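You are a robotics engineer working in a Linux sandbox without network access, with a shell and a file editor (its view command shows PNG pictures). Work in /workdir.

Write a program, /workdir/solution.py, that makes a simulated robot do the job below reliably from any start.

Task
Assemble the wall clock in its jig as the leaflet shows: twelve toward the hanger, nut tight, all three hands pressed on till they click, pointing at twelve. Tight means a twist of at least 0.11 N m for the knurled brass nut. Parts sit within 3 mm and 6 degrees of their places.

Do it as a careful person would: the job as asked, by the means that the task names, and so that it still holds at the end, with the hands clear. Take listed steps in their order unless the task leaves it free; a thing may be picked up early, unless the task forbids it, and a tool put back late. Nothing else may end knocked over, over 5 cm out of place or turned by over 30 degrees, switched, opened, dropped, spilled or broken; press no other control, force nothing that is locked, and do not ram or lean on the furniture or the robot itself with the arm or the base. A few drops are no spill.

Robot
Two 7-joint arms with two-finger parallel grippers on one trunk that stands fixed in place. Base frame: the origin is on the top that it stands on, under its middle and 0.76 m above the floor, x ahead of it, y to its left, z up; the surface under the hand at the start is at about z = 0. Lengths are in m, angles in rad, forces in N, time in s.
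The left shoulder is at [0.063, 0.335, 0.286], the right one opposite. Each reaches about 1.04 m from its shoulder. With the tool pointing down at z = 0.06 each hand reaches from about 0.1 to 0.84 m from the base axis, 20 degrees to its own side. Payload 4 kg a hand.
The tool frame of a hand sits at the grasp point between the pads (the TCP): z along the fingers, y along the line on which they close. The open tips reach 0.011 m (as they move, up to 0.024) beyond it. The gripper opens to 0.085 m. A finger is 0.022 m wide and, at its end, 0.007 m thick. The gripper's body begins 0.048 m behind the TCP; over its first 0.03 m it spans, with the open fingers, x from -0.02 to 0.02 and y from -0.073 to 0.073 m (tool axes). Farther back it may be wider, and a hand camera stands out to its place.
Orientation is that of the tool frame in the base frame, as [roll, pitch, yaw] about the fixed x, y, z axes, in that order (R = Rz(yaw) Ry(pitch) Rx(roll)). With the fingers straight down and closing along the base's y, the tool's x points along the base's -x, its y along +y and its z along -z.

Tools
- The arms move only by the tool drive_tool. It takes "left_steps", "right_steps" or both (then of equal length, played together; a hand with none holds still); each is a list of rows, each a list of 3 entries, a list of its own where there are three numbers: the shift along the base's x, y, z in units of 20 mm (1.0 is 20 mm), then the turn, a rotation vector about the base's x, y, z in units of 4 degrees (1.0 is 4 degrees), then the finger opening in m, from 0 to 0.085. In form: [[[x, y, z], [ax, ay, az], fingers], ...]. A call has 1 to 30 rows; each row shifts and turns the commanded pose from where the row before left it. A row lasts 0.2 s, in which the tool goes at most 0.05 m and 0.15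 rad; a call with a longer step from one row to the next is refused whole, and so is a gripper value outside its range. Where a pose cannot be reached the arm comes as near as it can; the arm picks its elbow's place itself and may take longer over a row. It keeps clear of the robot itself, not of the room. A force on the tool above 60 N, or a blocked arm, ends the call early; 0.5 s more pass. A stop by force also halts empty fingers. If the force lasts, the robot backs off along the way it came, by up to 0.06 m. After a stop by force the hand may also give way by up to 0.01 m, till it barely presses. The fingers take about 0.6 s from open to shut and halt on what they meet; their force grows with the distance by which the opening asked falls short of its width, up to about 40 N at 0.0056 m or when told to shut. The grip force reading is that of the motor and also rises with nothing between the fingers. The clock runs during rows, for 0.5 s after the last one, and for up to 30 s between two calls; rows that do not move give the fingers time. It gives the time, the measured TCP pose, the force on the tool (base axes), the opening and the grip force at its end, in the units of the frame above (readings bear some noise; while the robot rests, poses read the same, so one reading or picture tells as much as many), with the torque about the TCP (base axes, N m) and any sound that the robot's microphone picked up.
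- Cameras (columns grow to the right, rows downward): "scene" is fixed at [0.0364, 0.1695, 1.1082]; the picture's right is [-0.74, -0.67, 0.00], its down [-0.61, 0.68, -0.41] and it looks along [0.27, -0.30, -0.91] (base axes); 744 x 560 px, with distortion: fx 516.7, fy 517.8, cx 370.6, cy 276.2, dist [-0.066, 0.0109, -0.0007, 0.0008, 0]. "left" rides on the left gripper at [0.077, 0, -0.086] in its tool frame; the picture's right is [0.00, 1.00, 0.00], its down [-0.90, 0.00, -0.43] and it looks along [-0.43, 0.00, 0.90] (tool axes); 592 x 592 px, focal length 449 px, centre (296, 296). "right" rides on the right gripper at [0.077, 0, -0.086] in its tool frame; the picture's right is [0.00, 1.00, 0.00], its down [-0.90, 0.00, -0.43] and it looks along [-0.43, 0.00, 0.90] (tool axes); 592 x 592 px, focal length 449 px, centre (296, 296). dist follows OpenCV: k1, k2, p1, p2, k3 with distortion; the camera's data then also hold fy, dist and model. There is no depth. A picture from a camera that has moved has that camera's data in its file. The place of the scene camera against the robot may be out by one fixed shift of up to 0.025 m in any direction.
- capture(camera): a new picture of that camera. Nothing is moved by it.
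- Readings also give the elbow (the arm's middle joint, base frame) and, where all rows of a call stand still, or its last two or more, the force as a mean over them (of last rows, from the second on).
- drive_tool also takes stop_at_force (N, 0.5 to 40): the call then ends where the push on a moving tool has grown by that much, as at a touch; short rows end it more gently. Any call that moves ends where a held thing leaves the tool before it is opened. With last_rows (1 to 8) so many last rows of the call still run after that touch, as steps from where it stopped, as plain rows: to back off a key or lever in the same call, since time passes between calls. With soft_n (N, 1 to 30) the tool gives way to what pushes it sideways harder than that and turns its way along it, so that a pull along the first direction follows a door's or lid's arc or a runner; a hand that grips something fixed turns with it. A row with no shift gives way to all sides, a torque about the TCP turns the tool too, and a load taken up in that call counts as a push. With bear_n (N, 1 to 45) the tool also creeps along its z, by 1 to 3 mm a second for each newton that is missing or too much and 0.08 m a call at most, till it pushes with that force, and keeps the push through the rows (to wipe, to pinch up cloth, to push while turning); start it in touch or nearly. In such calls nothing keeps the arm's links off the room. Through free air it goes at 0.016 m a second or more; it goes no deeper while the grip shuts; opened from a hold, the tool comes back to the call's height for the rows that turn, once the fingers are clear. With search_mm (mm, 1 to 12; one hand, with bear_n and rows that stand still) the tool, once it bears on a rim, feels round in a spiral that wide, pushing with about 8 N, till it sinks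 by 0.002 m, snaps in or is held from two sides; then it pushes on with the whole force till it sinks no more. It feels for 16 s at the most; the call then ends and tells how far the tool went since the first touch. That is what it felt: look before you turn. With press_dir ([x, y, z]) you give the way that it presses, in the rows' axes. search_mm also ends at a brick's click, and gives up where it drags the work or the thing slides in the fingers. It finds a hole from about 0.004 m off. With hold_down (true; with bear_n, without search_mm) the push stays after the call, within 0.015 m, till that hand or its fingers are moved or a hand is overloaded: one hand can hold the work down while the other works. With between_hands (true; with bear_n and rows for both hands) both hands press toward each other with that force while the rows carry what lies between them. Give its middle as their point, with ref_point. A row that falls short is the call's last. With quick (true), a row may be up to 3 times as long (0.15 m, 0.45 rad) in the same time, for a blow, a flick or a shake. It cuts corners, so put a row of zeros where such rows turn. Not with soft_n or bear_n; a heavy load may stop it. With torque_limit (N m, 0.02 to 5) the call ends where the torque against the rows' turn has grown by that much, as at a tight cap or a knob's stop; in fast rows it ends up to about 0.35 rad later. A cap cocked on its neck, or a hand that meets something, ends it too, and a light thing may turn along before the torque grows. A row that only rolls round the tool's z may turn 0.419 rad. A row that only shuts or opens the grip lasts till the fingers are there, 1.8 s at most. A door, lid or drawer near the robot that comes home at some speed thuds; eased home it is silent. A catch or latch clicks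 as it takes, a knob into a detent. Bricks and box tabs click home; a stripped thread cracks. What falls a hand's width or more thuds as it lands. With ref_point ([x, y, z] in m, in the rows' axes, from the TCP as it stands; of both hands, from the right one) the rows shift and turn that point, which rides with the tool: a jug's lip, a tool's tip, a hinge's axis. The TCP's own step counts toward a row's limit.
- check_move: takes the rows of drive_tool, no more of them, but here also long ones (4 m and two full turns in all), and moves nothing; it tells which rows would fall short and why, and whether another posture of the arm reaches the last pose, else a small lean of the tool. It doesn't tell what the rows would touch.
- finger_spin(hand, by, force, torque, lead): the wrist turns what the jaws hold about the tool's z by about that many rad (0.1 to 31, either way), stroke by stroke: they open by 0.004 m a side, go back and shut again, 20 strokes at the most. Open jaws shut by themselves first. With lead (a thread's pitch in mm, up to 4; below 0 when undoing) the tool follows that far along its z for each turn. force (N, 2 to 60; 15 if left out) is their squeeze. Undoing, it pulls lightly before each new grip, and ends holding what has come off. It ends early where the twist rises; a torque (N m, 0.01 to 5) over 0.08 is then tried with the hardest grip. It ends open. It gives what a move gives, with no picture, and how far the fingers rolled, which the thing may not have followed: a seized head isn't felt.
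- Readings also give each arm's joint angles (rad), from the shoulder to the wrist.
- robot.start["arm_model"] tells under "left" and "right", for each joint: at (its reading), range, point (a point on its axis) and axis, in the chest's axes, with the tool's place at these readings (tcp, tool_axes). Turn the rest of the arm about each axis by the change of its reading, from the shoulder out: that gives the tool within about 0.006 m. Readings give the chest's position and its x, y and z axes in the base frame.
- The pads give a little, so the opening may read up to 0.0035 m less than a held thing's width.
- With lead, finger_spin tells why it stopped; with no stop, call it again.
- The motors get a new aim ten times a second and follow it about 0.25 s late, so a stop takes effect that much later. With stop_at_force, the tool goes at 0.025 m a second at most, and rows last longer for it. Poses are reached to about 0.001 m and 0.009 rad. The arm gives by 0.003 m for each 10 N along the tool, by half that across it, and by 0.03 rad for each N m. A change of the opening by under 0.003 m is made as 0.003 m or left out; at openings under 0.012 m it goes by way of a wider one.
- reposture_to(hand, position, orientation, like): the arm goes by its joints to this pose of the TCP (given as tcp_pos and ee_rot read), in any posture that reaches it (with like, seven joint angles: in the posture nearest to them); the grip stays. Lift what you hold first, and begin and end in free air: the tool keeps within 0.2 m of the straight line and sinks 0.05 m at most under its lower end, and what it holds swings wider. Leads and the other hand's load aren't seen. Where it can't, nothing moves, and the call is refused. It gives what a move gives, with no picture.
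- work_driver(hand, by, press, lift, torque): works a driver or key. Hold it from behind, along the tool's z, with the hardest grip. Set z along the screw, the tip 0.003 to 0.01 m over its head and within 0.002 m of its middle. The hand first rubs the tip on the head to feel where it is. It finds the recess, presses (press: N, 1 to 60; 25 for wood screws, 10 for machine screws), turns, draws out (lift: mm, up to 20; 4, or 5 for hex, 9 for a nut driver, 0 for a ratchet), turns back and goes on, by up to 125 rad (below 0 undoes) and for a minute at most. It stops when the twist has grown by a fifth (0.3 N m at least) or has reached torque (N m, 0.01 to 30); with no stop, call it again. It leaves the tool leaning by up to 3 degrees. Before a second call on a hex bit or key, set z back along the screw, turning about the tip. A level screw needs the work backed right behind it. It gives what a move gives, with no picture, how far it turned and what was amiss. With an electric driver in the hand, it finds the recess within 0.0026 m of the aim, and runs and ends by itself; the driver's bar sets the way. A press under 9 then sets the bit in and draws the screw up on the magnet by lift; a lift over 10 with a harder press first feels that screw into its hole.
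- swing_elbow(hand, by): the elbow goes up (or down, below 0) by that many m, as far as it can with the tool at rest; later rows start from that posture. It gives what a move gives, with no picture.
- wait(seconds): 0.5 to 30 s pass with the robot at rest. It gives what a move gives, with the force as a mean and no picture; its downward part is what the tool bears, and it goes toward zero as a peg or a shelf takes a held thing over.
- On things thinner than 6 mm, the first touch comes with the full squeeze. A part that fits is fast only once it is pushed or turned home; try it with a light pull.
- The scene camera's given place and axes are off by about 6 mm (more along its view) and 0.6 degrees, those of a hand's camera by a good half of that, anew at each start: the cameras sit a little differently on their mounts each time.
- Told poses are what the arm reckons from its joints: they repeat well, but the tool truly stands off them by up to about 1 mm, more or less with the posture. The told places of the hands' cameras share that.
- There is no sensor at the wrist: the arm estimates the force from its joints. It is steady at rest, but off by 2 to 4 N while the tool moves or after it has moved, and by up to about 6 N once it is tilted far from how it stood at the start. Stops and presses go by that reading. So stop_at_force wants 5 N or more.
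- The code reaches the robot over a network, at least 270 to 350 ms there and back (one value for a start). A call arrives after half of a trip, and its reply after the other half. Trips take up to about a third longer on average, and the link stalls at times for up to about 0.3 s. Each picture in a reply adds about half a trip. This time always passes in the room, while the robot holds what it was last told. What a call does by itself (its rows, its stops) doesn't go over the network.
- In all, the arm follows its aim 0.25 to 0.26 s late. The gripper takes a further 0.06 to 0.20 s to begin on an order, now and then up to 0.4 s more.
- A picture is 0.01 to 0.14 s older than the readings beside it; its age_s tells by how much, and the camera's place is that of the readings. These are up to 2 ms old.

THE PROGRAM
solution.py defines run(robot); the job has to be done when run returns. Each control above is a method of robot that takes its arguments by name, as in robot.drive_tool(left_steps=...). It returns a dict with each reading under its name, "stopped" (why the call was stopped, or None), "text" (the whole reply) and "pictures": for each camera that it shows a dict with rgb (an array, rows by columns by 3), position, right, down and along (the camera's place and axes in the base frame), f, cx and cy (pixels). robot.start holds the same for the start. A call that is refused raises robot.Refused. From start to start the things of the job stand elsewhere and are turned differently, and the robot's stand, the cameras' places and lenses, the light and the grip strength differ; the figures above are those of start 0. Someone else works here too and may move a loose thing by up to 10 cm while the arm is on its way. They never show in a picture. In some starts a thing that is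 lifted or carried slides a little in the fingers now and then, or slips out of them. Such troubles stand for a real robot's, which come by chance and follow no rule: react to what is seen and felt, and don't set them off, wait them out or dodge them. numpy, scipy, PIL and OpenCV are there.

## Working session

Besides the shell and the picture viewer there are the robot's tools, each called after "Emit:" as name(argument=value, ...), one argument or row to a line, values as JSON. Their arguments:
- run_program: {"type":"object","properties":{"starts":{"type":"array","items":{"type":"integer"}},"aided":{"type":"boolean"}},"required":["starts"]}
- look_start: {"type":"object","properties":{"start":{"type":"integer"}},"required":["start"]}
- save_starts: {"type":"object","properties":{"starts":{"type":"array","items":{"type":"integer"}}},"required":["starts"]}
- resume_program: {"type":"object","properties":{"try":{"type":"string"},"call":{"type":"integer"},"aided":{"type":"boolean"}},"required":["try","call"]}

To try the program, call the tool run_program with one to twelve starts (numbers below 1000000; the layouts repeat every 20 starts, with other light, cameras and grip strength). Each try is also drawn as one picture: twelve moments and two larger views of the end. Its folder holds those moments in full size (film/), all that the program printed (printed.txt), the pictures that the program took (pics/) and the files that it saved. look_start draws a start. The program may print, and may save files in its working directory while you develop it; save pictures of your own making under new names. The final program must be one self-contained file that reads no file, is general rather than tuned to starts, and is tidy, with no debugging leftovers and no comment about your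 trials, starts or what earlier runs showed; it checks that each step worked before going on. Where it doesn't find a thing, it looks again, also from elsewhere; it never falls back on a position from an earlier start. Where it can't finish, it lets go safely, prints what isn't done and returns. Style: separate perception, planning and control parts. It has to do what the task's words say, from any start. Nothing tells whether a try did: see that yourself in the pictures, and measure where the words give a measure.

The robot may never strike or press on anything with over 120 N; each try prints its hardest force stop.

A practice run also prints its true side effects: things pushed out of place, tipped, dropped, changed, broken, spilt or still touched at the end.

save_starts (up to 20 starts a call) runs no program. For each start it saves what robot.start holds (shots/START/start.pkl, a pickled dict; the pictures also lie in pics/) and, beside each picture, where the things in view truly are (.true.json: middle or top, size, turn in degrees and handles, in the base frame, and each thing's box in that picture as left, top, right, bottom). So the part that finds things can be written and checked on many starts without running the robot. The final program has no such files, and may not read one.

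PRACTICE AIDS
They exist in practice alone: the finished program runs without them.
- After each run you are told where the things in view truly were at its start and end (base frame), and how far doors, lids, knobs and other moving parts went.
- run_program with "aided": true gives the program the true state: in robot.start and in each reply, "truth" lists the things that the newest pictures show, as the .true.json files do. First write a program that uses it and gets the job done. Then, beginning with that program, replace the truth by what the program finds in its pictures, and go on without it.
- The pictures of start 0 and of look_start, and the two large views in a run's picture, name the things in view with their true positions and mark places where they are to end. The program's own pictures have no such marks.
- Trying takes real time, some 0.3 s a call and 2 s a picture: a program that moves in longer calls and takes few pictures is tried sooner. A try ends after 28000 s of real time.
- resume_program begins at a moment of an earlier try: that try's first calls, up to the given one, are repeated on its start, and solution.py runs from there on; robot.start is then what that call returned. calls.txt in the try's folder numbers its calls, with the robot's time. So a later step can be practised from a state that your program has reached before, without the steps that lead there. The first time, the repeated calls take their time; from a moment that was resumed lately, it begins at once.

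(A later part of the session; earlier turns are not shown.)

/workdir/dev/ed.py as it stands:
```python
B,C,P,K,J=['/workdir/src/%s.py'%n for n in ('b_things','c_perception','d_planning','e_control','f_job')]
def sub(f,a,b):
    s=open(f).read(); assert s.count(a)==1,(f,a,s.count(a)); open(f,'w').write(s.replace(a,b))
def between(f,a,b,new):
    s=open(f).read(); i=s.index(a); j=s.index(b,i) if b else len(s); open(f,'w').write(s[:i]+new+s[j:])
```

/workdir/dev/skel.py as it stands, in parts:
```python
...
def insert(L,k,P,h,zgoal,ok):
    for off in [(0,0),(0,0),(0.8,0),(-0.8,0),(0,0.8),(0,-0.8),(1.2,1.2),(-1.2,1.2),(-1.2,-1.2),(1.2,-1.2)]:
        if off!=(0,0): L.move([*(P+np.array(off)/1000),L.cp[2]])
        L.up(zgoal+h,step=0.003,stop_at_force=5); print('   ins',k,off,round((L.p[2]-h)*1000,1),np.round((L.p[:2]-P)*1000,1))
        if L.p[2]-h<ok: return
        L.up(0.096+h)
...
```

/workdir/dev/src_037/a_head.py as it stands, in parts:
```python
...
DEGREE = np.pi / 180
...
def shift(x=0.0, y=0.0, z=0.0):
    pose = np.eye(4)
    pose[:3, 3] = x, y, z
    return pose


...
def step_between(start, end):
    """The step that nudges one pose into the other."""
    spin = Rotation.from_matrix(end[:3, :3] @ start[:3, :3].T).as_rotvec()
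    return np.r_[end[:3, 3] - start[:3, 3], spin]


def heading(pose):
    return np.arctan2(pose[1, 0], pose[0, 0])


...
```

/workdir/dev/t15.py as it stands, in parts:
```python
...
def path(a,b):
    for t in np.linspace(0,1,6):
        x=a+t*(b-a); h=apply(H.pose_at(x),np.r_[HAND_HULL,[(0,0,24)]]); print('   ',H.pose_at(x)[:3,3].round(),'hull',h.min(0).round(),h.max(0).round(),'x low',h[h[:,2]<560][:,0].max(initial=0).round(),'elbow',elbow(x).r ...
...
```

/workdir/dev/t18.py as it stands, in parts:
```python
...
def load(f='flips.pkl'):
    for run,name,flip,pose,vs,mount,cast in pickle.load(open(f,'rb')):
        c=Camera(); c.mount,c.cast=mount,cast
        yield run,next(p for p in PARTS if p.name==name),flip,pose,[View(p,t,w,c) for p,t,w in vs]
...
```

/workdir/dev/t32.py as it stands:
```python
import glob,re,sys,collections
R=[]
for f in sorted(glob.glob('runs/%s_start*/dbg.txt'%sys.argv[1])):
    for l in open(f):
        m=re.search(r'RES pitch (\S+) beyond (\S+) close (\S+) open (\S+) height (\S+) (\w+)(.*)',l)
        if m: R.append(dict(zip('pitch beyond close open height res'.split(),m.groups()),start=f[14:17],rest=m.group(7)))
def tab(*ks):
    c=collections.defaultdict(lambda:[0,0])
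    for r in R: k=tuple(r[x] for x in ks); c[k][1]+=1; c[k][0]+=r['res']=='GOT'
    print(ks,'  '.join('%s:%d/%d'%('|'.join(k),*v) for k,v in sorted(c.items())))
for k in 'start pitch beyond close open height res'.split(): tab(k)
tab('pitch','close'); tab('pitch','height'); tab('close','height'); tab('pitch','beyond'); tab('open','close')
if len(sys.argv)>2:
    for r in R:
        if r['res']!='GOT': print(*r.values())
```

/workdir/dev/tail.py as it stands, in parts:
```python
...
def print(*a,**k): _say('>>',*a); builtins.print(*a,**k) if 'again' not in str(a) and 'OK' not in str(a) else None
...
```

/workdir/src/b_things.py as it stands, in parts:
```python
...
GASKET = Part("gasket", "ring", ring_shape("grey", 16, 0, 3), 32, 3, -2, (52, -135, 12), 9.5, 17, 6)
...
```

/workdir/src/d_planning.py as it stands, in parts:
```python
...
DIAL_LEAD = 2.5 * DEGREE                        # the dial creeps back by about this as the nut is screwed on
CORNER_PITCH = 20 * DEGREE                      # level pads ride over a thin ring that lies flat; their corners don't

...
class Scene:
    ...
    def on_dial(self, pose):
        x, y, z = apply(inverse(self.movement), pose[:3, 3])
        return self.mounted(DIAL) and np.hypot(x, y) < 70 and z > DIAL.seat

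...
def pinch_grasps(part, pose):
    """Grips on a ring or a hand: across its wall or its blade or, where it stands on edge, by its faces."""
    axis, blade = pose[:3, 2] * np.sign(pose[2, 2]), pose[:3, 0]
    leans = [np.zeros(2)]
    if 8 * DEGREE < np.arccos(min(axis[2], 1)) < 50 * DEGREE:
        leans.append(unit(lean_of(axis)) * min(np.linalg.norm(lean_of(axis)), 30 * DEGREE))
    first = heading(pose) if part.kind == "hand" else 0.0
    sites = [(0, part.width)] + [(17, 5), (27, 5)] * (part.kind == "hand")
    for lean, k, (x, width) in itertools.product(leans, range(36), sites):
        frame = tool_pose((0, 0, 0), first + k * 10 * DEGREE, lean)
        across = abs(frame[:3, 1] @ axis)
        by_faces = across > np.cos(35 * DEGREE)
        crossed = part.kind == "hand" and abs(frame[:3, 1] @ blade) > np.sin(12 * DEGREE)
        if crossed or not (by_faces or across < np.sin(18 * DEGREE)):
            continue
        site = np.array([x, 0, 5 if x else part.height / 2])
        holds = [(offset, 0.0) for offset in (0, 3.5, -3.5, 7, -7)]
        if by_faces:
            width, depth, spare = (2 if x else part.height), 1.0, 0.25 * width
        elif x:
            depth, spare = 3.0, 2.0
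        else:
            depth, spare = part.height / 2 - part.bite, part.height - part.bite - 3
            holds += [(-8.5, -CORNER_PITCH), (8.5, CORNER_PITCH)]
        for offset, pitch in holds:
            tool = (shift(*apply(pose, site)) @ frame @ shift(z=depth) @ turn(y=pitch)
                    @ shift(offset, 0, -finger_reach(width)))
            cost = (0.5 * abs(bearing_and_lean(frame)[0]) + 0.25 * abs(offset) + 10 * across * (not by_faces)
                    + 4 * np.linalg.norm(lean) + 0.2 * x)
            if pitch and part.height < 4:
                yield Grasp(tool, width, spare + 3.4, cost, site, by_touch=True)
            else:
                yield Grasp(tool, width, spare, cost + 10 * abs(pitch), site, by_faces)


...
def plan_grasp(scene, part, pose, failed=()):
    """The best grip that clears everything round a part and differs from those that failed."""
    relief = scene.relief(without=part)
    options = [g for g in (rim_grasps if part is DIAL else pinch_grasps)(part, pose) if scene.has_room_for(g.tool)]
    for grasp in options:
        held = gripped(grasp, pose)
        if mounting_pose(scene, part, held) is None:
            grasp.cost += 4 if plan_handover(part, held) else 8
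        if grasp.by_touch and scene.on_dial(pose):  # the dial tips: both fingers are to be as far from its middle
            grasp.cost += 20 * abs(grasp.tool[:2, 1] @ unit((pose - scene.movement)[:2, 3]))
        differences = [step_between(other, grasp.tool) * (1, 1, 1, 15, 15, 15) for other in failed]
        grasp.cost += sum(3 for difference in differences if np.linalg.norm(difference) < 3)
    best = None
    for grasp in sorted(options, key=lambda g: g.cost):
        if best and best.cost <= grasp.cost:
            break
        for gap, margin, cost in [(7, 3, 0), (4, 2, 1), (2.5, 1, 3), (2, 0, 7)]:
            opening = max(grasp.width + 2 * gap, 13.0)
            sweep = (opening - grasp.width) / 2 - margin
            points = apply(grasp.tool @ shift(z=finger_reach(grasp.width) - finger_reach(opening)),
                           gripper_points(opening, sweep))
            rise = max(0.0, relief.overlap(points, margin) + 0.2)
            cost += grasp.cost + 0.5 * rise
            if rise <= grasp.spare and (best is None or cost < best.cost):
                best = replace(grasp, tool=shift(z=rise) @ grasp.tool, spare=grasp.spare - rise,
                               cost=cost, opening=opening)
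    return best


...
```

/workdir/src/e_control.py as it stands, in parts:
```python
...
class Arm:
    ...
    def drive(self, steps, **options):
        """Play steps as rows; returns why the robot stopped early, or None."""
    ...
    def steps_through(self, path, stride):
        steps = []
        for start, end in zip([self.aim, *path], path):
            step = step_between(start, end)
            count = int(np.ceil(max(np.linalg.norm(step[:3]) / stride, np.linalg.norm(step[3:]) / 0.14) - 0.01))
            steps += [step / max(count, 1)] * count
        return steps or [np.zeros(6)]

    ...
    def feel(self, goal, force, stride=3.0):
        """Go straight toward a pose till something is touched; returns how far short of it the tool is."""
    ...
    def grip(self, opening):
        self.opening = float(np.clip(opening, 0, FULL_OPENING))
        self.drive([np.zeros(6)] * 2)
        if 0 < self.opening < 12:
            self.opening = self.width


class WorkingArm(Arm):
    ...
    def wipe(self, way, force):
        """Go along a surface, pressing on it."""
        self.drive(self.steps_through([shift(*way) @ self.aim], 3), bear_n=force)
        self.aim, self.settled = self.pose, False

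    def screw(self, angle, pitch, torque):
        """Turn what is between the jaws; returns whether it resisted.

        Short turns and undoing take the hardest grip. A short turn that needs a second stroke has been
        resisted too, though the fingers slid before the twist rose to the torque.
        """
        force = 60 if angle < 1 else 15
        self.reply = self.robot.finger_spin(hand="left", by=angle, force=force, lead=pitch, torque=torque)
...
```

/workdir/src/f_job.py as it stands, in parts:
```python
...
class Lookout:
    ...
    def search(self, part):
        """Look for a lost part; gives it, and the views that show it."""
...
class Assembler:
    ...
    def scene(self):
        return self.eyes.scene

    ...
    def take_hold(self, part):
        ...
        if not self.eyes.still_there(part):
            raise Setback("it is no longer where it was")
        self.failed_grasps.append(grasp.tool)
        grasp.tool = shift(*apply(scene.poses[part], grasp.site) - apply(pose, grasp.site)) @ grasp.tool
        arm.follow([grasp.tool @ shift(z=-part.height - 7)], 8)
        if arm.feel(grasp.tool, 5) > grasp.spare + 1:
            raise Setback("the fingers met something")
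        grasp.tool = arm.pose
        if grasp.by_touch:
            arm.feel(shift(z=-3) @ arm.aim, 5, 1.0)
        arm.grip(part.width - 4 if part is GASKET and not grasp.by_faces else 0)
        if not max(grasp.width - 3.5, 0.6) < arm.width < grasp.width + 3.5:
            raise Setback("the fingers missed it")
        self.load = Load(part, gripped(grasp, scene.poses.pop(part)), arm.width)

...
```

Emit:
run_program(
  starts=[811,812,813,815,819],
  aided=true,
)

```text
start 811: the program ran to its end; ended at 1017 s after 650 calls; force stops 0; side effects: none; picture: runs/042_start811/film.png
truly, at the start (base frame, m): rubber gasket middle [0.357, -0.005, 0.054], turned -90.0 degrees; berry clock dial middle [0.305, 0.33, 0.057], turned -55.0 degrees; steel washer middle [0.357, -0.07, 0.053], turned -90.0 degrees; knurled brass nut middle [0.357, -0.132, 0.054], turned -90.0 degrees; hour hand middle [0.261, -0.005, 0.057], turned -90.0 degrees; minute hand middle [0.271, -0.069, 0.057], turned -90.0 degrees; second hand middle [0.272, -0.132, 0.058], turned -90.0 degrees; leaflet middle [0.63, -0.115, 0.373], turned -90.0 degrees; drying box door middle [0.501, -0.076, 0.127], turned to 0.0 degrees (shut 0.0, open 110.0); drying box knob middle [0.494, -0.254, 0.08], turned to -35.0 degrees (shut -35.0, open 35.0); drying box plug middle [0.42, -0.448, 0.16], turned -180.0 degrees; clock movement middle [0.318, 0.13, 0.066], turned -90.0 degrees; clock work board middle [0.305, 0.13, 0.03], turned -90.0 degrees; drying box cord middle [0.472, -0.39, 0.031]
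truly, at the end (base frame, m): rubber gasket middle [0.357, -0.005, 0.054], turned -90.0 degrees; berry clock dial middle [0.305, 0.33, 0.057], turned -55.0 degrees; steel washer middle [0.311, 0.053, 0.041], turned -74.0 degrees; knurled brass nut middle [0.357, -0.132, 0.054], turned -90.0 degrees; hour hand middle [0.261, -0.005, 0.057], turned -90.0 degrees; minute hand middle [0.272, -0.069, 0.057], turned -90.0 degrees; second hand middle [0.272, -0.132, 0.058], turned -90.0 degrees; clock movement middle [0.318, 0.13, 0.066], turned -90.0 degrees; clock work board middle [0.305, 0.13, 0.03], turned -90.0 degrees; drying box door middle [0.501, -0.076, 0.127], turned to 0.0 degrees (shut 0.0, open 110.0); leaflet middle [0.63, -0.115, 0.373], turned -90.0 degrees
truly, parts that move: drying box door turns from 0 (shut) to 110 (open) degrees: 0 at the start, 0 to 0 on the way, 0 at the end; drying box knob turns from -35 (shut) to 35 (open) degrees: -35 at the start, -35 to -35 on the way, -35 at the end; press screw turns from 0 (shut) to 1620 (open) degrees: 0 at the start, 0 to 0 on the way, 0 at the end; press ram slides from 0 (shut) to 36 (open) mm: 0 at the start, 0 to 0 on the way, 0 at the end; press plate slides from 0 (shut) to 14 (open) mm: -0 at the start, -0 to -0 on the way, -0 at the end
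The clock is assembled.

start 812: the program ran to its end; ended at 1033 s after 633 calls; force stops 0; side effects: none; picture: runs/042_start812/film.png
truly, at the start (base frame, m): rubber gasket middle [0.307, -0.055, 0.054], turned -90.0 degrees; berry clock dial middle [0.255, 0.28, 0.057], turned -55.0 degrees; steel washer middle [0.307, -0.12, 0.053], turned -90.0 degrees; knurled brass nut middle [0.307, -0.182, 0.054], turned -90.0 degrees; hour hand middle [0.21, -0.055, 0.057], turned -90.0 degrees; minute hand middle [0.221, -0.119, 0.057], turned -90.0 degrees; second hand middle [0.221, -0.182, 0.058], turned -90.0 degrees; leaflet middle [0.591, -0.167, 0.373], turned -89.0 degrees; drying box door middle [0.451, -0.126, 0.127], turned to 0.0 degrees (shut 0.0, open 110.0); drying box knob middle [0.444, -0.304, 0.08], turned to -35.0 degrees (shut -35.0, open 35.0); drying box plug middle [0.37, -0.498, 0.16], turned 180.0 degrees; press screw middle [0.67, 0.269, 0.203], turned to 0.0 degrees (shut 0.0, open 1620.0); drying box cord middle [0.421, -0.44, 0.031]; clock movement middle [0.268, 0.08, 0.066], turned -90.0 degrees; press ram middle [0.67, 0.25, 0.101], slid to 0.0 (shut 0.0, open 0.036); clock work board middle [0.255, 0.08, 0.03], turned -90.0 degrees
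truly, at the end (base frame, m): rubber gasket middle [0.307, -0.055, 0.054], turned -90.0 degrees; berry clock dial middle [0.255, 0.28, 0.057], turned -55.0 degrees; steel washer middle [0.27, -0.009, 0.041], turned -150.0 degrees; knurled brass nut middle [0.307, -0.182, 0.054], turned -90.0 degrees; hour hand middle [0.211, -0.055, 0.057], turned -90.0 degrees; minute hand middle [0.222, -0.119, 0.057], turned -90.0 degrees; second hand middle [0.222, -0.182, 0.058], turned -90.0 degrees; clock movement middle [0.268, 0.08, 0.066], turned -90.0 degrees; clock work board middle [0.255, 0.08, 0.03], turned -90.0 degrees; leaflet middle [0.591, -0.167, 0.373], turned -89.0 degrees; drying box door middle [0.451, -0.126, 0.127], turned to 0.0 degrees (shut 0.0, open 110.0)
truly, parts that move: drying box door turns from 0 (shut) to 110 (open) degrees: 0 at the start, 0 to 0 on the way, 0 at the end; drying box knob turns from -35 (shut) to 35 (open) degrees: -35 at the start, -35 to -35 on the way, -35 at the end; press screw turns from 0 (shut) to 1620 (open) degrees: 0 at the start, 0 to 0 on the way, 0 at the end; press ram slides from 0 (shut) to 36 (open) mm: 0 at the start, 0 to 0 on the way, 0 at the end; press plate slides from 0 (shut) to 14 (open) mm: -0 at the start, -0 to -0 on the way, -0 at the end; kitchen scale tare button slides from 0 (shut) to 2 (open) mm: -0 at the start, -0 to -0 on the way, -0 at the end
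The clock is assembled.

start 813: the program ran to its end; ended at 1074 s after 662 calls; force stops 0; side effects: none; picture: runs/042_start813/film.png
truly, at the start (base frame, m): rubber gasket middle [0.357, -0.105, 0.054], turned -90.0 degrees; berry clock dial middle [0.305, 0.23, 0.057], turned -55.0 degrees; steel washer middle [0.357, -0.17, 0.053], turned -90.0 degrees; knurled brass nut middle [0.357, -0.232, 0.054], turned -90.0 degrees; hour hand middle [0.26, -0.105, 0.057], turned -90.0 degrees; minute hand middle [0.271, -0.169, 0.057], turned -90.0 degrees; second hand middle [0.271, -0.232, 0.058], turned -90.0 degrees; drying box plug middle [0.42, -0.548, 0.16], turned 180.0 degrees; leaflet middle [0.63, -0.215, 0.373], turned -90.0 degrees; drying box door middle [0.501, -0.176, 0.127], turned to 0.0 degrees (shut 0.0, open 110.0); press screw middle [0.72, 0.219, 0.203], turned to 0.0 degrees (shut 0.0, open 1620.0); drying box knob middle [0.494, -0.354, 0.08], turned to -35.0 degrees (shut -35.0, open 35.0); press ram middle [0.72, 0.2, 0.101], slid to 0.0 (shut 0.0, open 0.036); drying box cord middle [0.471, -0.49, 0.031]; clock movement middle [0.318, 0.03, 0.066], turned -90.0 degrees; press plate middle [0.72, 0.2, 0.069], slid to -0.0 (shut 0.0, open 0.014)
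truly, at the end (base frame, m): rubber gasket middle [0.357, -0.105, 0.054], turned -90.0 degrees; berry clock dial middle [0.305, 0.23, 0.057], turned -55.0 degrees; steel washer middle [0.32, -0.058, 0.041], turned -100.0 degrees; knurled brass nut middle [0.357, -0.232, 0.054], turned -90.0 degrees; hour hand middle [0.261, -0.105, 0.057], turned -90.0 degrees; minute hand middle [0.272, -0.169, 0.057], turned -90.0 degrees; second hand middle [0.272, -0.232, 0.058], turned -90.0 degrees; clock movement middle [0.318, 0.03, 0.066], turned -90.0 degrees; clock work board middle [0.305, 0.03, 0.03], turned -90.0 degrees; leaflet middle [0.63, -0.215, 0.373], turned -90.0 degrees; drying box door middle [0.501, -0.176, 0.127], turned to 0.0 degrees (shut 0.0, open 110.0)
truly, parts that move: drying box door turns from 0 (shut) to 110 (open) degrees: 0 at the start, 0 to 0 on the way, 0 at the end; press screw turns from 0 (shut) to 1620 (open) degrees: 0 at the start, 0 to 0 on the way, 0 at the end; drying box knob turns from -35 (shut) to 35 (open) degrees: -35 at the start, -35 to -35 on the way, -35 at the end; press ram slides from 0 (shut) to 36 (open) mm: 0 at the start, 0 to 0 on the way, 0 at the end; press plate slides from 0 (shut) to 14 (open) mm: -0 at the start, -0 to -0 on the way, -0 at the end; kitchen scale tare button slides from 0 (shut) to 2 (open) mm: -0 at the start, -0 to -0 on the way, -0 at the end
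The clock is assembled.

start 815: the program ran to its end; ended at 1013 s after 640 calls; force stops 0; side effects: none; picture: runs/042_start815/film.png
truly, at the start (base frame, m): rubber gasket middle [0.357, -0.005, 0.054], turned -90.0 degrees; berry clock dial middle [0.305, 0.33, 0.057], turned -55.0 degrees; steel washer middle [0.357, -0.07, 0.053], turned -90.0 degrees; knurled brass nut middle [0.357, -0.132, 0.054], turned -90.0 degrees; hour hand middle [0.26, -0.005, 0.057], turned -90.0 degrees; minute hand middle [0.271, -0.069, 0.057], turned -90.0 degrees; second hand middle [0.271, -0.132, 0.058], turned -90.0 degrees; leaflet middle [0.63, -0.115, 0.373], turned -90.0 degrees; drying box door middle [0.501, -0.076, 0.127], turned to 0.0 degrees (shut 0.0, open 110.0); drying box knob middle [0.494, -0.254, 0.08], turned to -35.0 degrees (shut -35.0, open 35.0); drying box plug middle [0.42, -0.448, 0.16], turned 180.0 degrees; clock movement middle [0.318, 0.13, 0.066], turned -90.0 degrees; clock work board middle [0.305, 0.13, 0.03], turned -90.0 degrees; press screw middle [0.72, 0.319, 0.203], turned to 0.0 degrees (shut 0.0, open 1620.0); drying box cord middle [0.471, -0.39, 0.031]; press ram middle [0.72, 0.3, 0.101], slid to 0.0 (shut 0.0, open 0.036)
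truly, at the end (base frame, m): rubber gasket middle [0.357, -0.005, 0.054], turned -90.0 degrees; berry clock dial middle [0.305, 0.33, 0.057], turned -55.0 degrees; steel washer middle [0.321, 0.047, 0.041], turned -80.0 degrees; knurled brass nut middle [0.357, -0.132, 0.054], turned -90.0 degrees; hour hand middle [0.261, -0.005, 0.057], turned -90.0 degrees; minute hand middle [0.272, -0.069, 0.057], turned -90.0 degrees; second hand middle [0.272, -0.132, 0.058], turned -90.0 degrees; clock movement middle [0.318, 0.13, 0.066], turned -90.0 degrees; clock work board middle [0.305, 0.13, 0.03], turned -90.0 degrees; drying box door middle [0.501, -0.076, 0.127], turned to 0.0 degrees (shut 0.0, open 110.0); leaflet middle [0.63, -0.115, 0.373], turned -90.0 degrees
truly, parts that move: drying box door turns from 0 (shut) to 110 (open) degrees: 0 at the start, 0 to 0 on the way, 0 at the end; drying box knob turns from -35 (shut) to 35 (open) degrees: -35 at the start, -35 to -35 on the way, -35 at the end; press screw turns from 0 (shut) to 1620 (open) degrees: 0 at the start, 0 to 0 on the way, 0 at the end; press ram slides from 0 (shut) to 36 (open) mm: 0 at the start, 0 to 0 on the way, 0 at the end; press plate slides from 0 (shut) to 14 (open) mm: -0 at the start, -0 to -0 on the way, -0 at the end; kitchen scale tare button slides from 0 (shut) to 2 (open) mm: -0 at the start, -0 to -0 on the way, -0 at the end
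The clock is assembled.

start 819: the program ran to its end; ended at 1093 s after 664 calls; force stops 0; side effects: none; picture: runs/042_start819/film.png
truly, at the start (base frame, m): rubber gasket middle [0.307, -0.005, 0.054], turned -90.0 degrees; berry clock dial middle [0.255, 0.33, 0.057], turned -55.0 degrees; steel washer middle [0.307, -0.07, 0.053], turned -90.0 degrees; knurled brass nut middle [0.307, -0.132, 0.054], turned -90.0 degrees; hour hand middle [0.21, -0.005, 0.057], turned -90.0 degrees; minute hand middle [0.221, -0.069, 0.057], turned -90.0 degrees; second hand middle [0.221, -0.132, 0.058], turned -90.0 degrees; leaflet middle [0.587, -0.112, 0.373], turned -92.0 degrees; drying box door middle [0.451, -0.076, 0.127], turned to 0.0 degrees (shut 0.0, open 110.0); drying box knob middle [0.444, -0.254, 0.08], turned to -35.0 degrees (shut -35.0, open 35.0); drying box plug middle [0.37, -0.448, 0.16], turned 180.0 degrees; clock movement middle [0.268, 0.13, 0.066], turned -90.0 degrees; drying box cord middle [0.421, -0.39, 0.031]; clock work board middle [0.255, 0.13, 0.03], turned -90.0 degrees; press screw middle [0.67, 0.319, 0.203], turned to 0.0 degrees (shut 0.0, open 1620.0); press ram middle [0.67, 0.3, 0.101], slid to 0.0 (shut 0.0, open 0.036)
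truly, at the end (base frame, m): rubber gasket middle [0.307, -0.006, 0.054], turned -90.0 degrees; berry clock dial middle [0.255, 0.33, 0.057], turned -55.0 degrees; steel washer middle [0.269, 0.041, 0.041], turned -90.0 degrees; knurled brass nut middle [0.307, -0.132, 0.054], turned -90.0 degrees; hour hand middle [0.211, -0.005, 0.057], turned -90.0 degrees; minute hand middle [0.222, -0.069, 0.057], turned -90.0 degrees; second hand middle [0.222, -0.132, 0.058], turned -90.0 degrees; clock movement middle [0.268, 0.13, 0.066], turned -90.0 degrees; clock work board middle [0.255, 0.13, 0.03], turned -90.0 degrees; drying box door middle [0.451, -0.076, 0.127], turned to 0.0 degrees (shut 0.0, open 110.0); leaflet middle [0.587, -0.112, 0.373], turned -92.0 degrees
truly, parts that move: drying box door turns from 0 (shut) to 110 (open) degrees: 0 at the start, 0 to 0 on the way, 0 at the end; drying box knob turns from -35 (shut) to 35 (open) degrees: -35 at the start, -35 to -35 on the way, -35 at the end; press screw turns from 0 (shut) to 1620 (open) degrees: 0 at the start, 0 to 0 on the way, 0 at the end; press ram slides from 0 (shut) to 36 (open) mm: 0 at the start, 0 to 0 on the way, 0 at the end; kitchen scale tare button slides from 0 (shut) to 2 (open) mm: -0 at the start, -0 to -0 on the way, -0 at the end; press plate slides from 0 (shut) to 14 (open) mm: -0 at the start, -0 to -0 on the way, -0 at the end
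The clock is assembled.
```

```bash
cd /workdir; python dev/t32.py 042; grep -c TILTED runs/042*/dbg.txt
```

```text
('start',) 811:21/60  812:16/60  813:34/60  815:22/60  819:33/60
('pitch',) 10:39/76  15:38/67  3:0/77  6:49/80
('beyond',) 0.0:38/89  1.5:50/109  3.0:38/102
('close',) 0:58/144  19:68/156
('open',) 28:57/134  36:69/166
('height',) b12:34/49  b6:25/62  d1:21/70  d3:25/65  d6:21/54
('res',) FAIL:0/174  GOT:126/126
('pitch', 'close') 10|0:19/34  10|19:20/42  15|0:18/35  15|19:20/32  3|0:0/42  3|19:0/35  6|0:21/33  6|19:28/47
('pitch', 'height') 10|b12:8/11  10|b6:9/15  10|d1:6/20  10|d3:6/13  10|d6:10/17  15|b12:10/13  15|b6:8/14  15|d1:6/14  15|d3:10/17  15|d6:4/9  3|b12:0/4  3|b6:0/19  3|d1:0/20  3|d3:0/19  3|d6:0/15  6|b12:16/21  6|b6:8/14  6|d1:9/16  6|d3:9/16  6|d6:7/13
('close', 'height') 0|b12:14/22  0|b6:10/26  0|d1:15/39  0|d3:9/28  0|d6:10/29  19|b12:20/27  19|b6:15/36  19|d1:6/31  19|d3:16/37  19|d6:11/25
('pitch', 'beyond') 10|0.0:13/24  10|1.5:16/29  10|3.0:10/23  15|0.0:14/25  15|1.5:16/25  15|3.0:8/17  3|0.0:0/21  3|1.5:0/24  3|3.0:0/32  6|0.0:11/19  6|1.5:18/31  6|3.0:20/30
('open', 'close') 28|0:26/64  28|19:31/70  36|0:32/80  36|19:37/86
runs/042_start811/dbg.txt:0
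runs/042_start812/dbg.txt:0
runs/042_start813/dbg.txt:0
runs/042_start815/dbg.txt:0
runs/042_start819/dbg.txt:0
```

```bash
cd /workdir; python - <<'E'
import glob,re,collections
R=[]
for f in sorted(glob.glob('runs/042_start*/dbg.txt')+glob.glob('runs/041_start*/dbg.txt')):
    for l in open(f):
        m=re.search(r'RES pitch (\S+) beyond (\S+) close (\S+) open (\S+) height (\S+) (GOT|FAIL) b(\S+) (\S+) z0 (\S+) f0 (\S+) w (\S+) z1 (\S+) f1 (\S+) grip (\S+)',l)
        if m: R.append(dict(zip('pitch beyond close open height res b sign z0 f0 w z1 f1 grip'.split(),m.groups()),start=f[14:17],run=f[5:8]))
R=[r for r in R if int(r['pitch'])>=6 and r['height']!='up' and int(r['pitch'])<=15]
for r in R: r['mode']='GOT' if r['res']=='GOT' else 'lost' if float(r['w'])>20 else 'ride' if float(r['z1'])>float(r['z0'])+1.5 else 'stuck'
def tab(*ks,R=R):
    c=collections.defaultdict(collections.Counter)
    for r in R: c[tuple(r[x] for x in ks)][r['mode']]+=1
    print(ks)
    for k,v in sorted(c.items()): print('  ',k,[v[m] for m in ('GOT','lost','ride','stuck')])
tab('height'); tab('start'); tab('b'); tab('sign'); tab('start','sign'); tab('pitch'); tab('close')
for r in R:
    if r['height']=='b12': print(*r.values())
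E
```

```text
('height',)
   ('b12',) [34, 3, 6, 2]
   ('b6',) [25, 3, 15, 0]
   ('bear',) [16, 3, 6, 0]
   ('d1',) [21, 8, 19, 2]
   ('d3',) [25, 11, 9, 1]
   ('d6',) [21, 13, 3, 2]
   ('press',) [9, 4, 6, 1]
('start',)
   ('811',) [26, 11, 17, 0]
   ('812',) [21, 8, 17, 3]
   ('813',) [38, 7, 12, 1]
   ('815',) [28, 11, 12, 3]
   ('817',) [3, 2, 0, 0]
   ('819',) [35, 6, 6, 1]
('b',)
   ('0',) [51, 13, 9, 0]
   ('119',) [54, 5, 11, 2]
   ('40',) [16, 9, 19, 1]
   ('80',) [30, 18, 25, 5]
('sign',)
   ('-1',) [77, 17, 40, 7]
   ('1',) [74, 28, 24, 1]
('start', 'sign')
   ('811', '-1') [10, 4, 8, 0]
   ('811', '1') [16, 7, 9, 0]
   ('812', '-1') [7, 2, 11, 2]
   ('812', '1') [14, 6, 6, 1]
   ('813', '-1') [23, 4, 9, 1]
   ('813', '1') [15, 3, 3, 0]
   ('815', '-1') [15, 3, 7, 3]
   ('815', '1') [13, 8, 5, 0]
   ('817', '-1') [2, 1, 0, 0]
   ('817', '1') [1, 1, 0, 0]
   ('819', '-1') [20, 3, 5, 1]
   ('819', '1') [15, 3, 1, 0]
('pitch',)
   ('10',) [39, 13, 21, 3]
   ('15',) [38, 8, 19, 2]
   ('6',) [49, 17, 12, 2]
   ('8',) [25, 7, 12, 1]
('close',)
   ('0',) [65, 13, 32, 4]
   ('19',) [77, 29, 27, 3]
   ('25-22-19',) [9, 3, 5, 1]
6 1.5 0 28 b12 GOT 0 1 -0.3 2.1 21.9 0.2 11.7 28 811 042 GOT
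10 1.5 19 36 b12 FAIL 80 -1 0.1 0.9 19.2 2.8 1.8 0 811 042 ride
10 0.0 0 36 b12 FAIL 0 -1 -0.0 1.8 0.0 2.2 12.4 18 811 042 ride
10 1.5 0 36 b12 GOT 119 1 -0.0 1.3 22.8 1.0 12.6 28 811 042 GOT
6 1.5 19 36 b12 GOT 80 -1 0.0 1.0 21.9 0.9 9.8 18 811 042 GOT
15 1.5 19 36 b12 GOT 80 1 -0.2 1.4 21.9 1.1 11.8 17 811 042 GOT
6 3.0 19 36 b12 GOT 0 1 -0.2 1.2 21.9 1.0 12.1 18 811 042 GOT
15 0.0 19 36 b12 GOT 119 1 0.2 2.2 22.1 1.4 10.9 18 812 042 GOT
6 3.0 19 28 b12 FAIL 119 -1 0.6 1.9 19.9 2.0 10.7 0 812 042 stuck
6 3.0 19 28 b12 GOT 0 1 0.3 1.8 22.1 0.6 12.2 18 812 042 GOT
10 0.0 0 28 b12 GOT 80 1 0.4 1.1 22.1 0.8 12.4 29 812 042 GOT
10 3.0 19 28 b12 GOT 119 1 0.5 2.5 22.1 0.8 11.8 19 812 042 GOT
6 0.0 19 36 b12 GOT 80 1 0.1 0.5 22.1 0.9 13.2 17 813 042 GOT
15 0.0 19 36 b12 FAIL 40 -1 0.2 1.8 22.4 1.2 11.3 18 813 042 lost
6 3.0 0 36 b12 GOT 0 -1 0.1 1.9 21.6 1.5 12.9 25 813 042 GOT
6 1.5 19 28 b12 GOT 0 1 0.1 0.1 22.1 0.5 13.6 17 813 042 GOT
6 1.5 19 36 b12 GOT 0 1 0.1 0.9 22.1 1.3 8.7 17 813 042 GOT
6 1.5 19 36 b12 GOT 119 1 0.2 0.1 22.1 1.2 10.4 17 813 042 GOT
10 1.5 19 36 b12 GOT 119 1 0.0 -0.3 22.1 1.3 9.9 18 813 042 GOT
15 3.0 0 28 b12 FAIL 40 -1 -0.0 1.9 0.0 1.9 12.4 16 813 042 ride
6 0.0 0 36 b12 GOT 80 -1 0.1 1.7 22.1 1.1 13.6 26 813 042 GOT
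15 0.0 19 28 b12 GOT 0 1 0.4 1.4 22.0 0.7 11.8 17 815 042 GOT
15 1.5 0 28 b12 FAIL 80 -1 0.4 1.9 0.0 1.6 12.6 35 815 042 stuck
15 0.0 19 36 b12 GOT 80 1 0.2 -0.5 22.0 1.4 11.8 18 815 042 GOT
10 1.5 0 36 b12 GOT 119 1 0.2 1.3 22.0 1.5 10.3 45 815 042 GOT
15 1.5 19 36 b12 GOT 119 1 0.4 -0.3 22.0 1.5 9.3 17 815 042 GOT
15 0.0 19 36 b12 GOT 40 -1 0.2 1.5 22.0 1.4 10.2 17 815 042 GOT
6 3.0 19 28 b12 FAIL 40 1 0.1 0.5 20.3 1.8 9.8 1 815 042 lost
6 0.0 0 28 b12 FAIL 80 1 0.3 -0.1 0.0 2.1 10.1 34 815 042 ride
15 0.0 0 28 b12 GOT 0 -1 0.4 -0.1 21.6 0.8 11.7 44 815 042 GOT
6 3.0 0 28 b12 GOT 119 1 0.2 1.5 21.6 1.1 12.4 45 815 042 GOT
10 1.5 19 36 b12 FAIL 40 1 0.3 1.4 17.3 3.3 0.0 0 815 042 ride
6 0.0 0 28 b12 GOT 80 1 0.2 0.7 22.4 0.5 10.7 37 819 042 GOT
15 0.0 0 28 b12 GOT 0 1 0.3 0.1 22.0 0.7 12.3 37 819 042 GOT
6 1.5 0 28 b12 FAIL 40 -1 0.5 0.4 0.0 2.2 10.9 30 819 042 ride
6 1.5 19 36 b12 FAIL 80 1 0.3 0.7 22.4 1.3 12.3 17 819 042 lost
10 1.5 0 28 b12 GOT 0 -1 0.5 0.6 22.0 0.9 10.2 37 819 042 GOT
15 1.5 19 28 b12 GOT 80 1 0.2 0.9 22.0 0.6 9.9 16 819 042 GOT
6 3.0 19 28 b12 GOT 119 -1 0.4 0.9 22.0 0.6 14.3 17 819 042 GOT
10 3.0 0 36 b12 GOT 0 1 0.2 1.9 21.6 1.5 12.4 37 819 042 GOT
6 1.5 0 28 b12 GOT 0 -1 0.1 0.1 22.0 0.5 12.3 37 819 042 GOT
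6 3.0 0 28 b12 GOT 119 1 0.3 1.1 22.0 0.7 13.3 37 819 042 GOT
10 1.5 19 28 b12 GOT 80 1 0.3 1.6 22.4 0.6 10.8 18 819 042 GOT
6 1.5 19 28 b12 GOT 119 -1 0.4 1.2 22.4 0.6 12.3 17 819 042 GOT
15 3.0 19 36 b12 GOT 0 -1 0.3 0.9 22.0 1.3 11.3 18 819 042 GOT
```

```bash
cd /workdir; grep -h "RES" runs/033*/dbg.txt runs/034*/dbg.txt | sed 's/^\[[^]]*\] //' | awk '{k=$3" "$5; if($10=="GOT")g[k]++; n[k]++} END{for(k in n)print k, g[k]"/"n[k]}' | sort -n; grep -h "RES" runs/034_start600/dbg.txt | cut -c1-150 | head -30; grep -c RES runs/033*/dbg.txt; grep -h "grasp washer" runs/034*/dbg.txt | head -5
```

```text
-1 2.5 3/12
0 0.0 1/18
1 1.2 /12
1 2.5 3/7
1 5.0 1/10
1 9.0 3/14
10 8.5 2/20
20 10.0 9/28
20 8.5 8/20
32 9.5 2/17
[183 c100 p31] RES pitch 20 off 8.5 close 4 r 46 GOT [ 6.7 -0.2 25.3] t[-160.  180.] h-89.6
[213 c118 p34] RES pitch 32 off 9.5 close 4 r 42 FAIL the fingers missed it
[240 c136 p38] RES pitch 20 off 10.0 close 4 r 46 GOT [ 8.9 -0.3 24.6] t[-160. -180.] h-99.2
[266 c151 p41] RES pitch 32 off 9.5 close 1 r 41 FAIL the fingers missed it
[293 c167 p44] RES pitch 20 off 8.5 close 4 r 40 FAIL the fingers missed it
[315 c180 p47] RES pitch 0 off 0.0 close 1 r 39 FAIL the fingers missed it
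[337 c193 p50] RES pitch 20 off 8.5 close 1 r 39 FAIL the fingers missed it
[359 c206 p53] RES pitch 10 off 8.5 close 1 r 39 FAIL the fingers missed it
[385 c222 p56] RES pitch 20 off 10.0 close 4 r 39 FAIL the fingers missed it
[413 c238 p59] RES pitch 0 off 0.0 close 4 r 40 FAIL the fingers missed it
[435 c251 p62] RES pitch 20 off 10.0 close 1 r 40 FAIL the fingers missed it
[461 c267 p65] RES pitch 20 off 10.0 close 4 r 41 FAIL the fingers missed it
[492 c283 p68] RES pitch 20 off 10.0 close 4 r 42 FAIL the fingers missed it
[515 c296 p71] RES pitch 0 off 0.0 close 1 r 42 FAIL the fingers missed it
[541 c313 p76] RES pitch 0 off 0.0 close 1 r 43 GOT [ 0.6 -0.  23.7] t[-178.  180.] h-109.8
[573 c333 p80] RES pitch 20 off 8.5 close 4 r 44 GOT [ 8.9  0.  24.8] t[-160.  178.] h-109.6
[607 c349 p83] RES pitch 0 off 0.0 close 1 r 46 FAIL the fingers missed it
[634 c367 p87] RES pitch 32 off 9.5 close 4 r 46 GOT [ 9.5 -0.  25.1] t[-144. -179.] h-81.3
[667 c387 p91] RES pitch 20 off 8.5 close 4 r 46 GOT [ 8.2 -0.2 24.2] t[-161.  180.] h-80.8
[693 c402 p94] RES pitch 32 off 9.5 close 1 r 40 FAIL the fingers missed it
[725 c418 p97] RES pitch 20 off 10.0 close 4 r 39 FAIL the fingers missed it
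runs/033_start600/dbg.txt:11
runs/033_start601/dbg.txt:11
runs/033_start602/dbg.txt:0
runs/033_start603/dbg.txt:11
runs/033_start605/dbg.txt:11
runs/033_start606/dbg.txt:11
[166 c89 p29]  grasp washer (array([301.3,  34.5,  91.2]), array([90., 20., -0.]), 'cost 6.2 open 36 spare 1.4', array([0., 0., 1.]), False)
[197 c109 p33]  grasp washer (array([293.3,  35.2,  91.1]), array([80. , 31.5, -5.6]), 'cost 6.6 open 36 spare 1.6', array([0., 0., 1.]), False)
[224 c125 p36]  grasp washer (array([297.9,  36.4,  91.2]), array([80. , 19.7, -3.5]), 'cost 5.1 open 36 spare 1.9', array([0., 0., 1.]), False)
[255 c145 p40]  grasp washer (array([282.8,  41.1,  91.1]), array([ 60. ,  27.7, -16. ]), 'cost 5.0 open 36 spare 1.5', array([0., 0., 1.]), False)
[277 c158 p43]  grasp washer (array([287.8,  44.1,  91.2]), array([ 60. ,  17.3, -10. ]), 'cost 6.2 open 36 spare 1.5', array([0., 0., 1.]), False)
```

```bash
cd /workdir; cp -r src dev/src_040; python - <<'E'
import sys; sys.path.insert(0,'dev')
from ed import *
sub(P,"CORNER_PITCH = 20 * DEGREE ","CORNER_PITCH = 14 * DEGREE ")
sub(P,"holds += [(-8.5, -CORNER_PITCH), (8.5, CORNER_PITCH)]","holds += [(-9.5, -CORNER_PITCH), (9.5, CORNER_PITCH)]")
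sub(P,"""        differences = [step_between(other, grasp.tool) * (1, 1, 1, 15, 15, 15) for other in failed]
        grasp.cost += sum(3 for difference in differences if np.linalg.norm(difference) < 3)
""","""        for other in failed:
            difference = np.linalg.norm(step_between(other, grasp.tool) * (1, 1, 0, 15, 15, 15))
            grasp.cost += 3 * (difference < 3) + (abs(other[:3, 1] @ grasp.tool[:3, 1]) > np.cos(5 * DEGREE))
""")
sub(K,"""        self.drive(self.steps_through([shift(*way) @ self.aim], 3), bear_n=force)
        self.aim, self.settled = self.pose, False
""","""        self.drive(self.steps_through([shift(*way) @ self.aim], 3), bear_n=force)
        self.aim, self.settled = self.pose, False

    def pinch(self, opening, force):
        \"\"\"Close the fingers along a surface, pressing on it so that they don't ride up.\"\"\"
        self.feel(shift(z=-3) @ self.aim, 5, 1.0)
        self.opening = opening
        self.drive([np.zeros(6)] * 2, bear_n=force)
        self.aim = self.pose
""")
sub(J,"""        if grasp.by_touch:
            arm.feel(shift(z=-3) @ arm.aim, 5, 1.0)
        arm.grip(part.width - 4 if part is GASKET and not grasp.by_faces else 0)
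""","""        closed = part.width - 4 if part is GASKET and not grasp.by_faces else 0
        if grasp.by_touch:
            arm.pinch(closed, 7 if scene.on_dial(pose) else 12)
        else:
            arm.grip(closed)
""")
E
grep -n "CORNER_PITCH" src/*.py; grep -n "def step_between" -A8 src/a_head.py; grep -n "def nudged" -A8 src/a_head.py
```

```text
src/d_planning.py:7:CORNER_PITCH = 14 * DEGREE                      # level pads ride over a thin ring that lies flat; their corners don't
src/d_planning.py:279:            holds += [(-9.5, -CORNER_PITCH), (9.5, CORNER_PITCH)]
55:def step_between(start, end):
56-    """The step that nudges one pose into the other."""
57-    spin = Rotation.from_matrix(end[:3, :3] @ start[:3, :3].T).as_rotvec()
58-    return np.r_[end[:3, 3] - start[:3, 3], spin]
59-
60-
61-def heading(pose):
62-    return np.arctan2(pose[1, 0], pose[0, 0])
63-
48:def nudged(pose, step):
49-    """The pose shifted by step[:3] and turned about its own origin by step[3:], in base axes."""
50-    moved = turn(*step[3:]) @ pose
51-    moved[:3, 3] = pose[:3, 3] + step[:3]
52-    return moved
53-
54-
55-def step_between(start, end):
56-    """The step that nudges one pose into the other."""
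```

```bash
cd /workdir; python - <<'E'
import sys; sys.path.insert(0,'dev')
from ed import *
sub(P,"""CORNER_PITCH = 14 * DEGREE                      # level pads ride over a thin ring that lies flat; their corners don't
""","""CORNER_HOLD = np.array([8.5, 20 * DEGREE])      # offset and pitch that grip with the pads' corners, in a tight spot
THIN_HOLD = np.array([9.5, 14 * DEGREE])        # the same for a thin ring that lies flat: level pads ride over it
""")
sub(P,"holds += [(-9.5, -CORNER_PITCH), (9.5, CORNER_PITCH)]","holds += [side * (THIN_HOLD if thin else CORNER_HOLD) for side in (-1, 1)]")
sub(P,"if pitch and part.height < 4:","if pitch and thin:")
sub(P,"""    first = heading(pose) if part.kind == "hand" else 0.0
""","""    first, thin = heading(pose) if part.kind == "hand" else 0.0, part.height < 4
""")
E
python - <<'E'
import pickle,numpy as np
st,L=pickle.load(open('/workdir/runs/042_start813/log.pkl','rb'))
n=0
for i,(f,kw,r) in enumerate(L):
    if kw.get('bear_n')==12 and r['left_width']>0.02:
        print(r['left_tcp_pos'],r['left_force'],'|',np.sum([x[0] for x in L[i+1][1]['left_steps']],0)*20,L[i+1][2]['left_tcp_pos'],L[i+1][2]['left_force']); n+=1
        if n>5: break
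E
```

```text
[0.3175, -0.0665, 0.0648] [-3.4, 1.9, 13.2] | [0. 0. 6.] [0.3175, -0.0665, 0.0649] [-1.3, -1.0, 1.5]
[0.3218, -0.0527, 0.0661] [-1.6, 1.1, 11.3] | [0. 0. 6.] [0.3211, -0.0524, 0.0679] [-0.5, -0.5, 0.5]
[0.3249, -0.0564, 0.0653] [-1.7, 4.1, 12.9] | [0. 0. 6.] [0.325, -0.0566, 0.0654] [-0.1, 0.9, 0.8]
[0.3122, -0.0563, 0.0651] [-2.4, 2.9, 13.6] | [0. 0. 6.] [0.3121, -0.0562, 0.0651] [-1.0, 0.1, 1.3]
[0.3164, -0.0532, 0.0651] [-0.3, 3.1, 8.7] | [0. 0. 6.] [0.3162, -0.0532, 0.066] [-0.6, 0.0, 0.1]
[0.3256, -0.0592, 0.065] [-3.5, 4.1, 10.4] | [0. 0. 6.] [0.3255, -0.0597, 0.0651] [-1.4, 1.1, -1.3]
```

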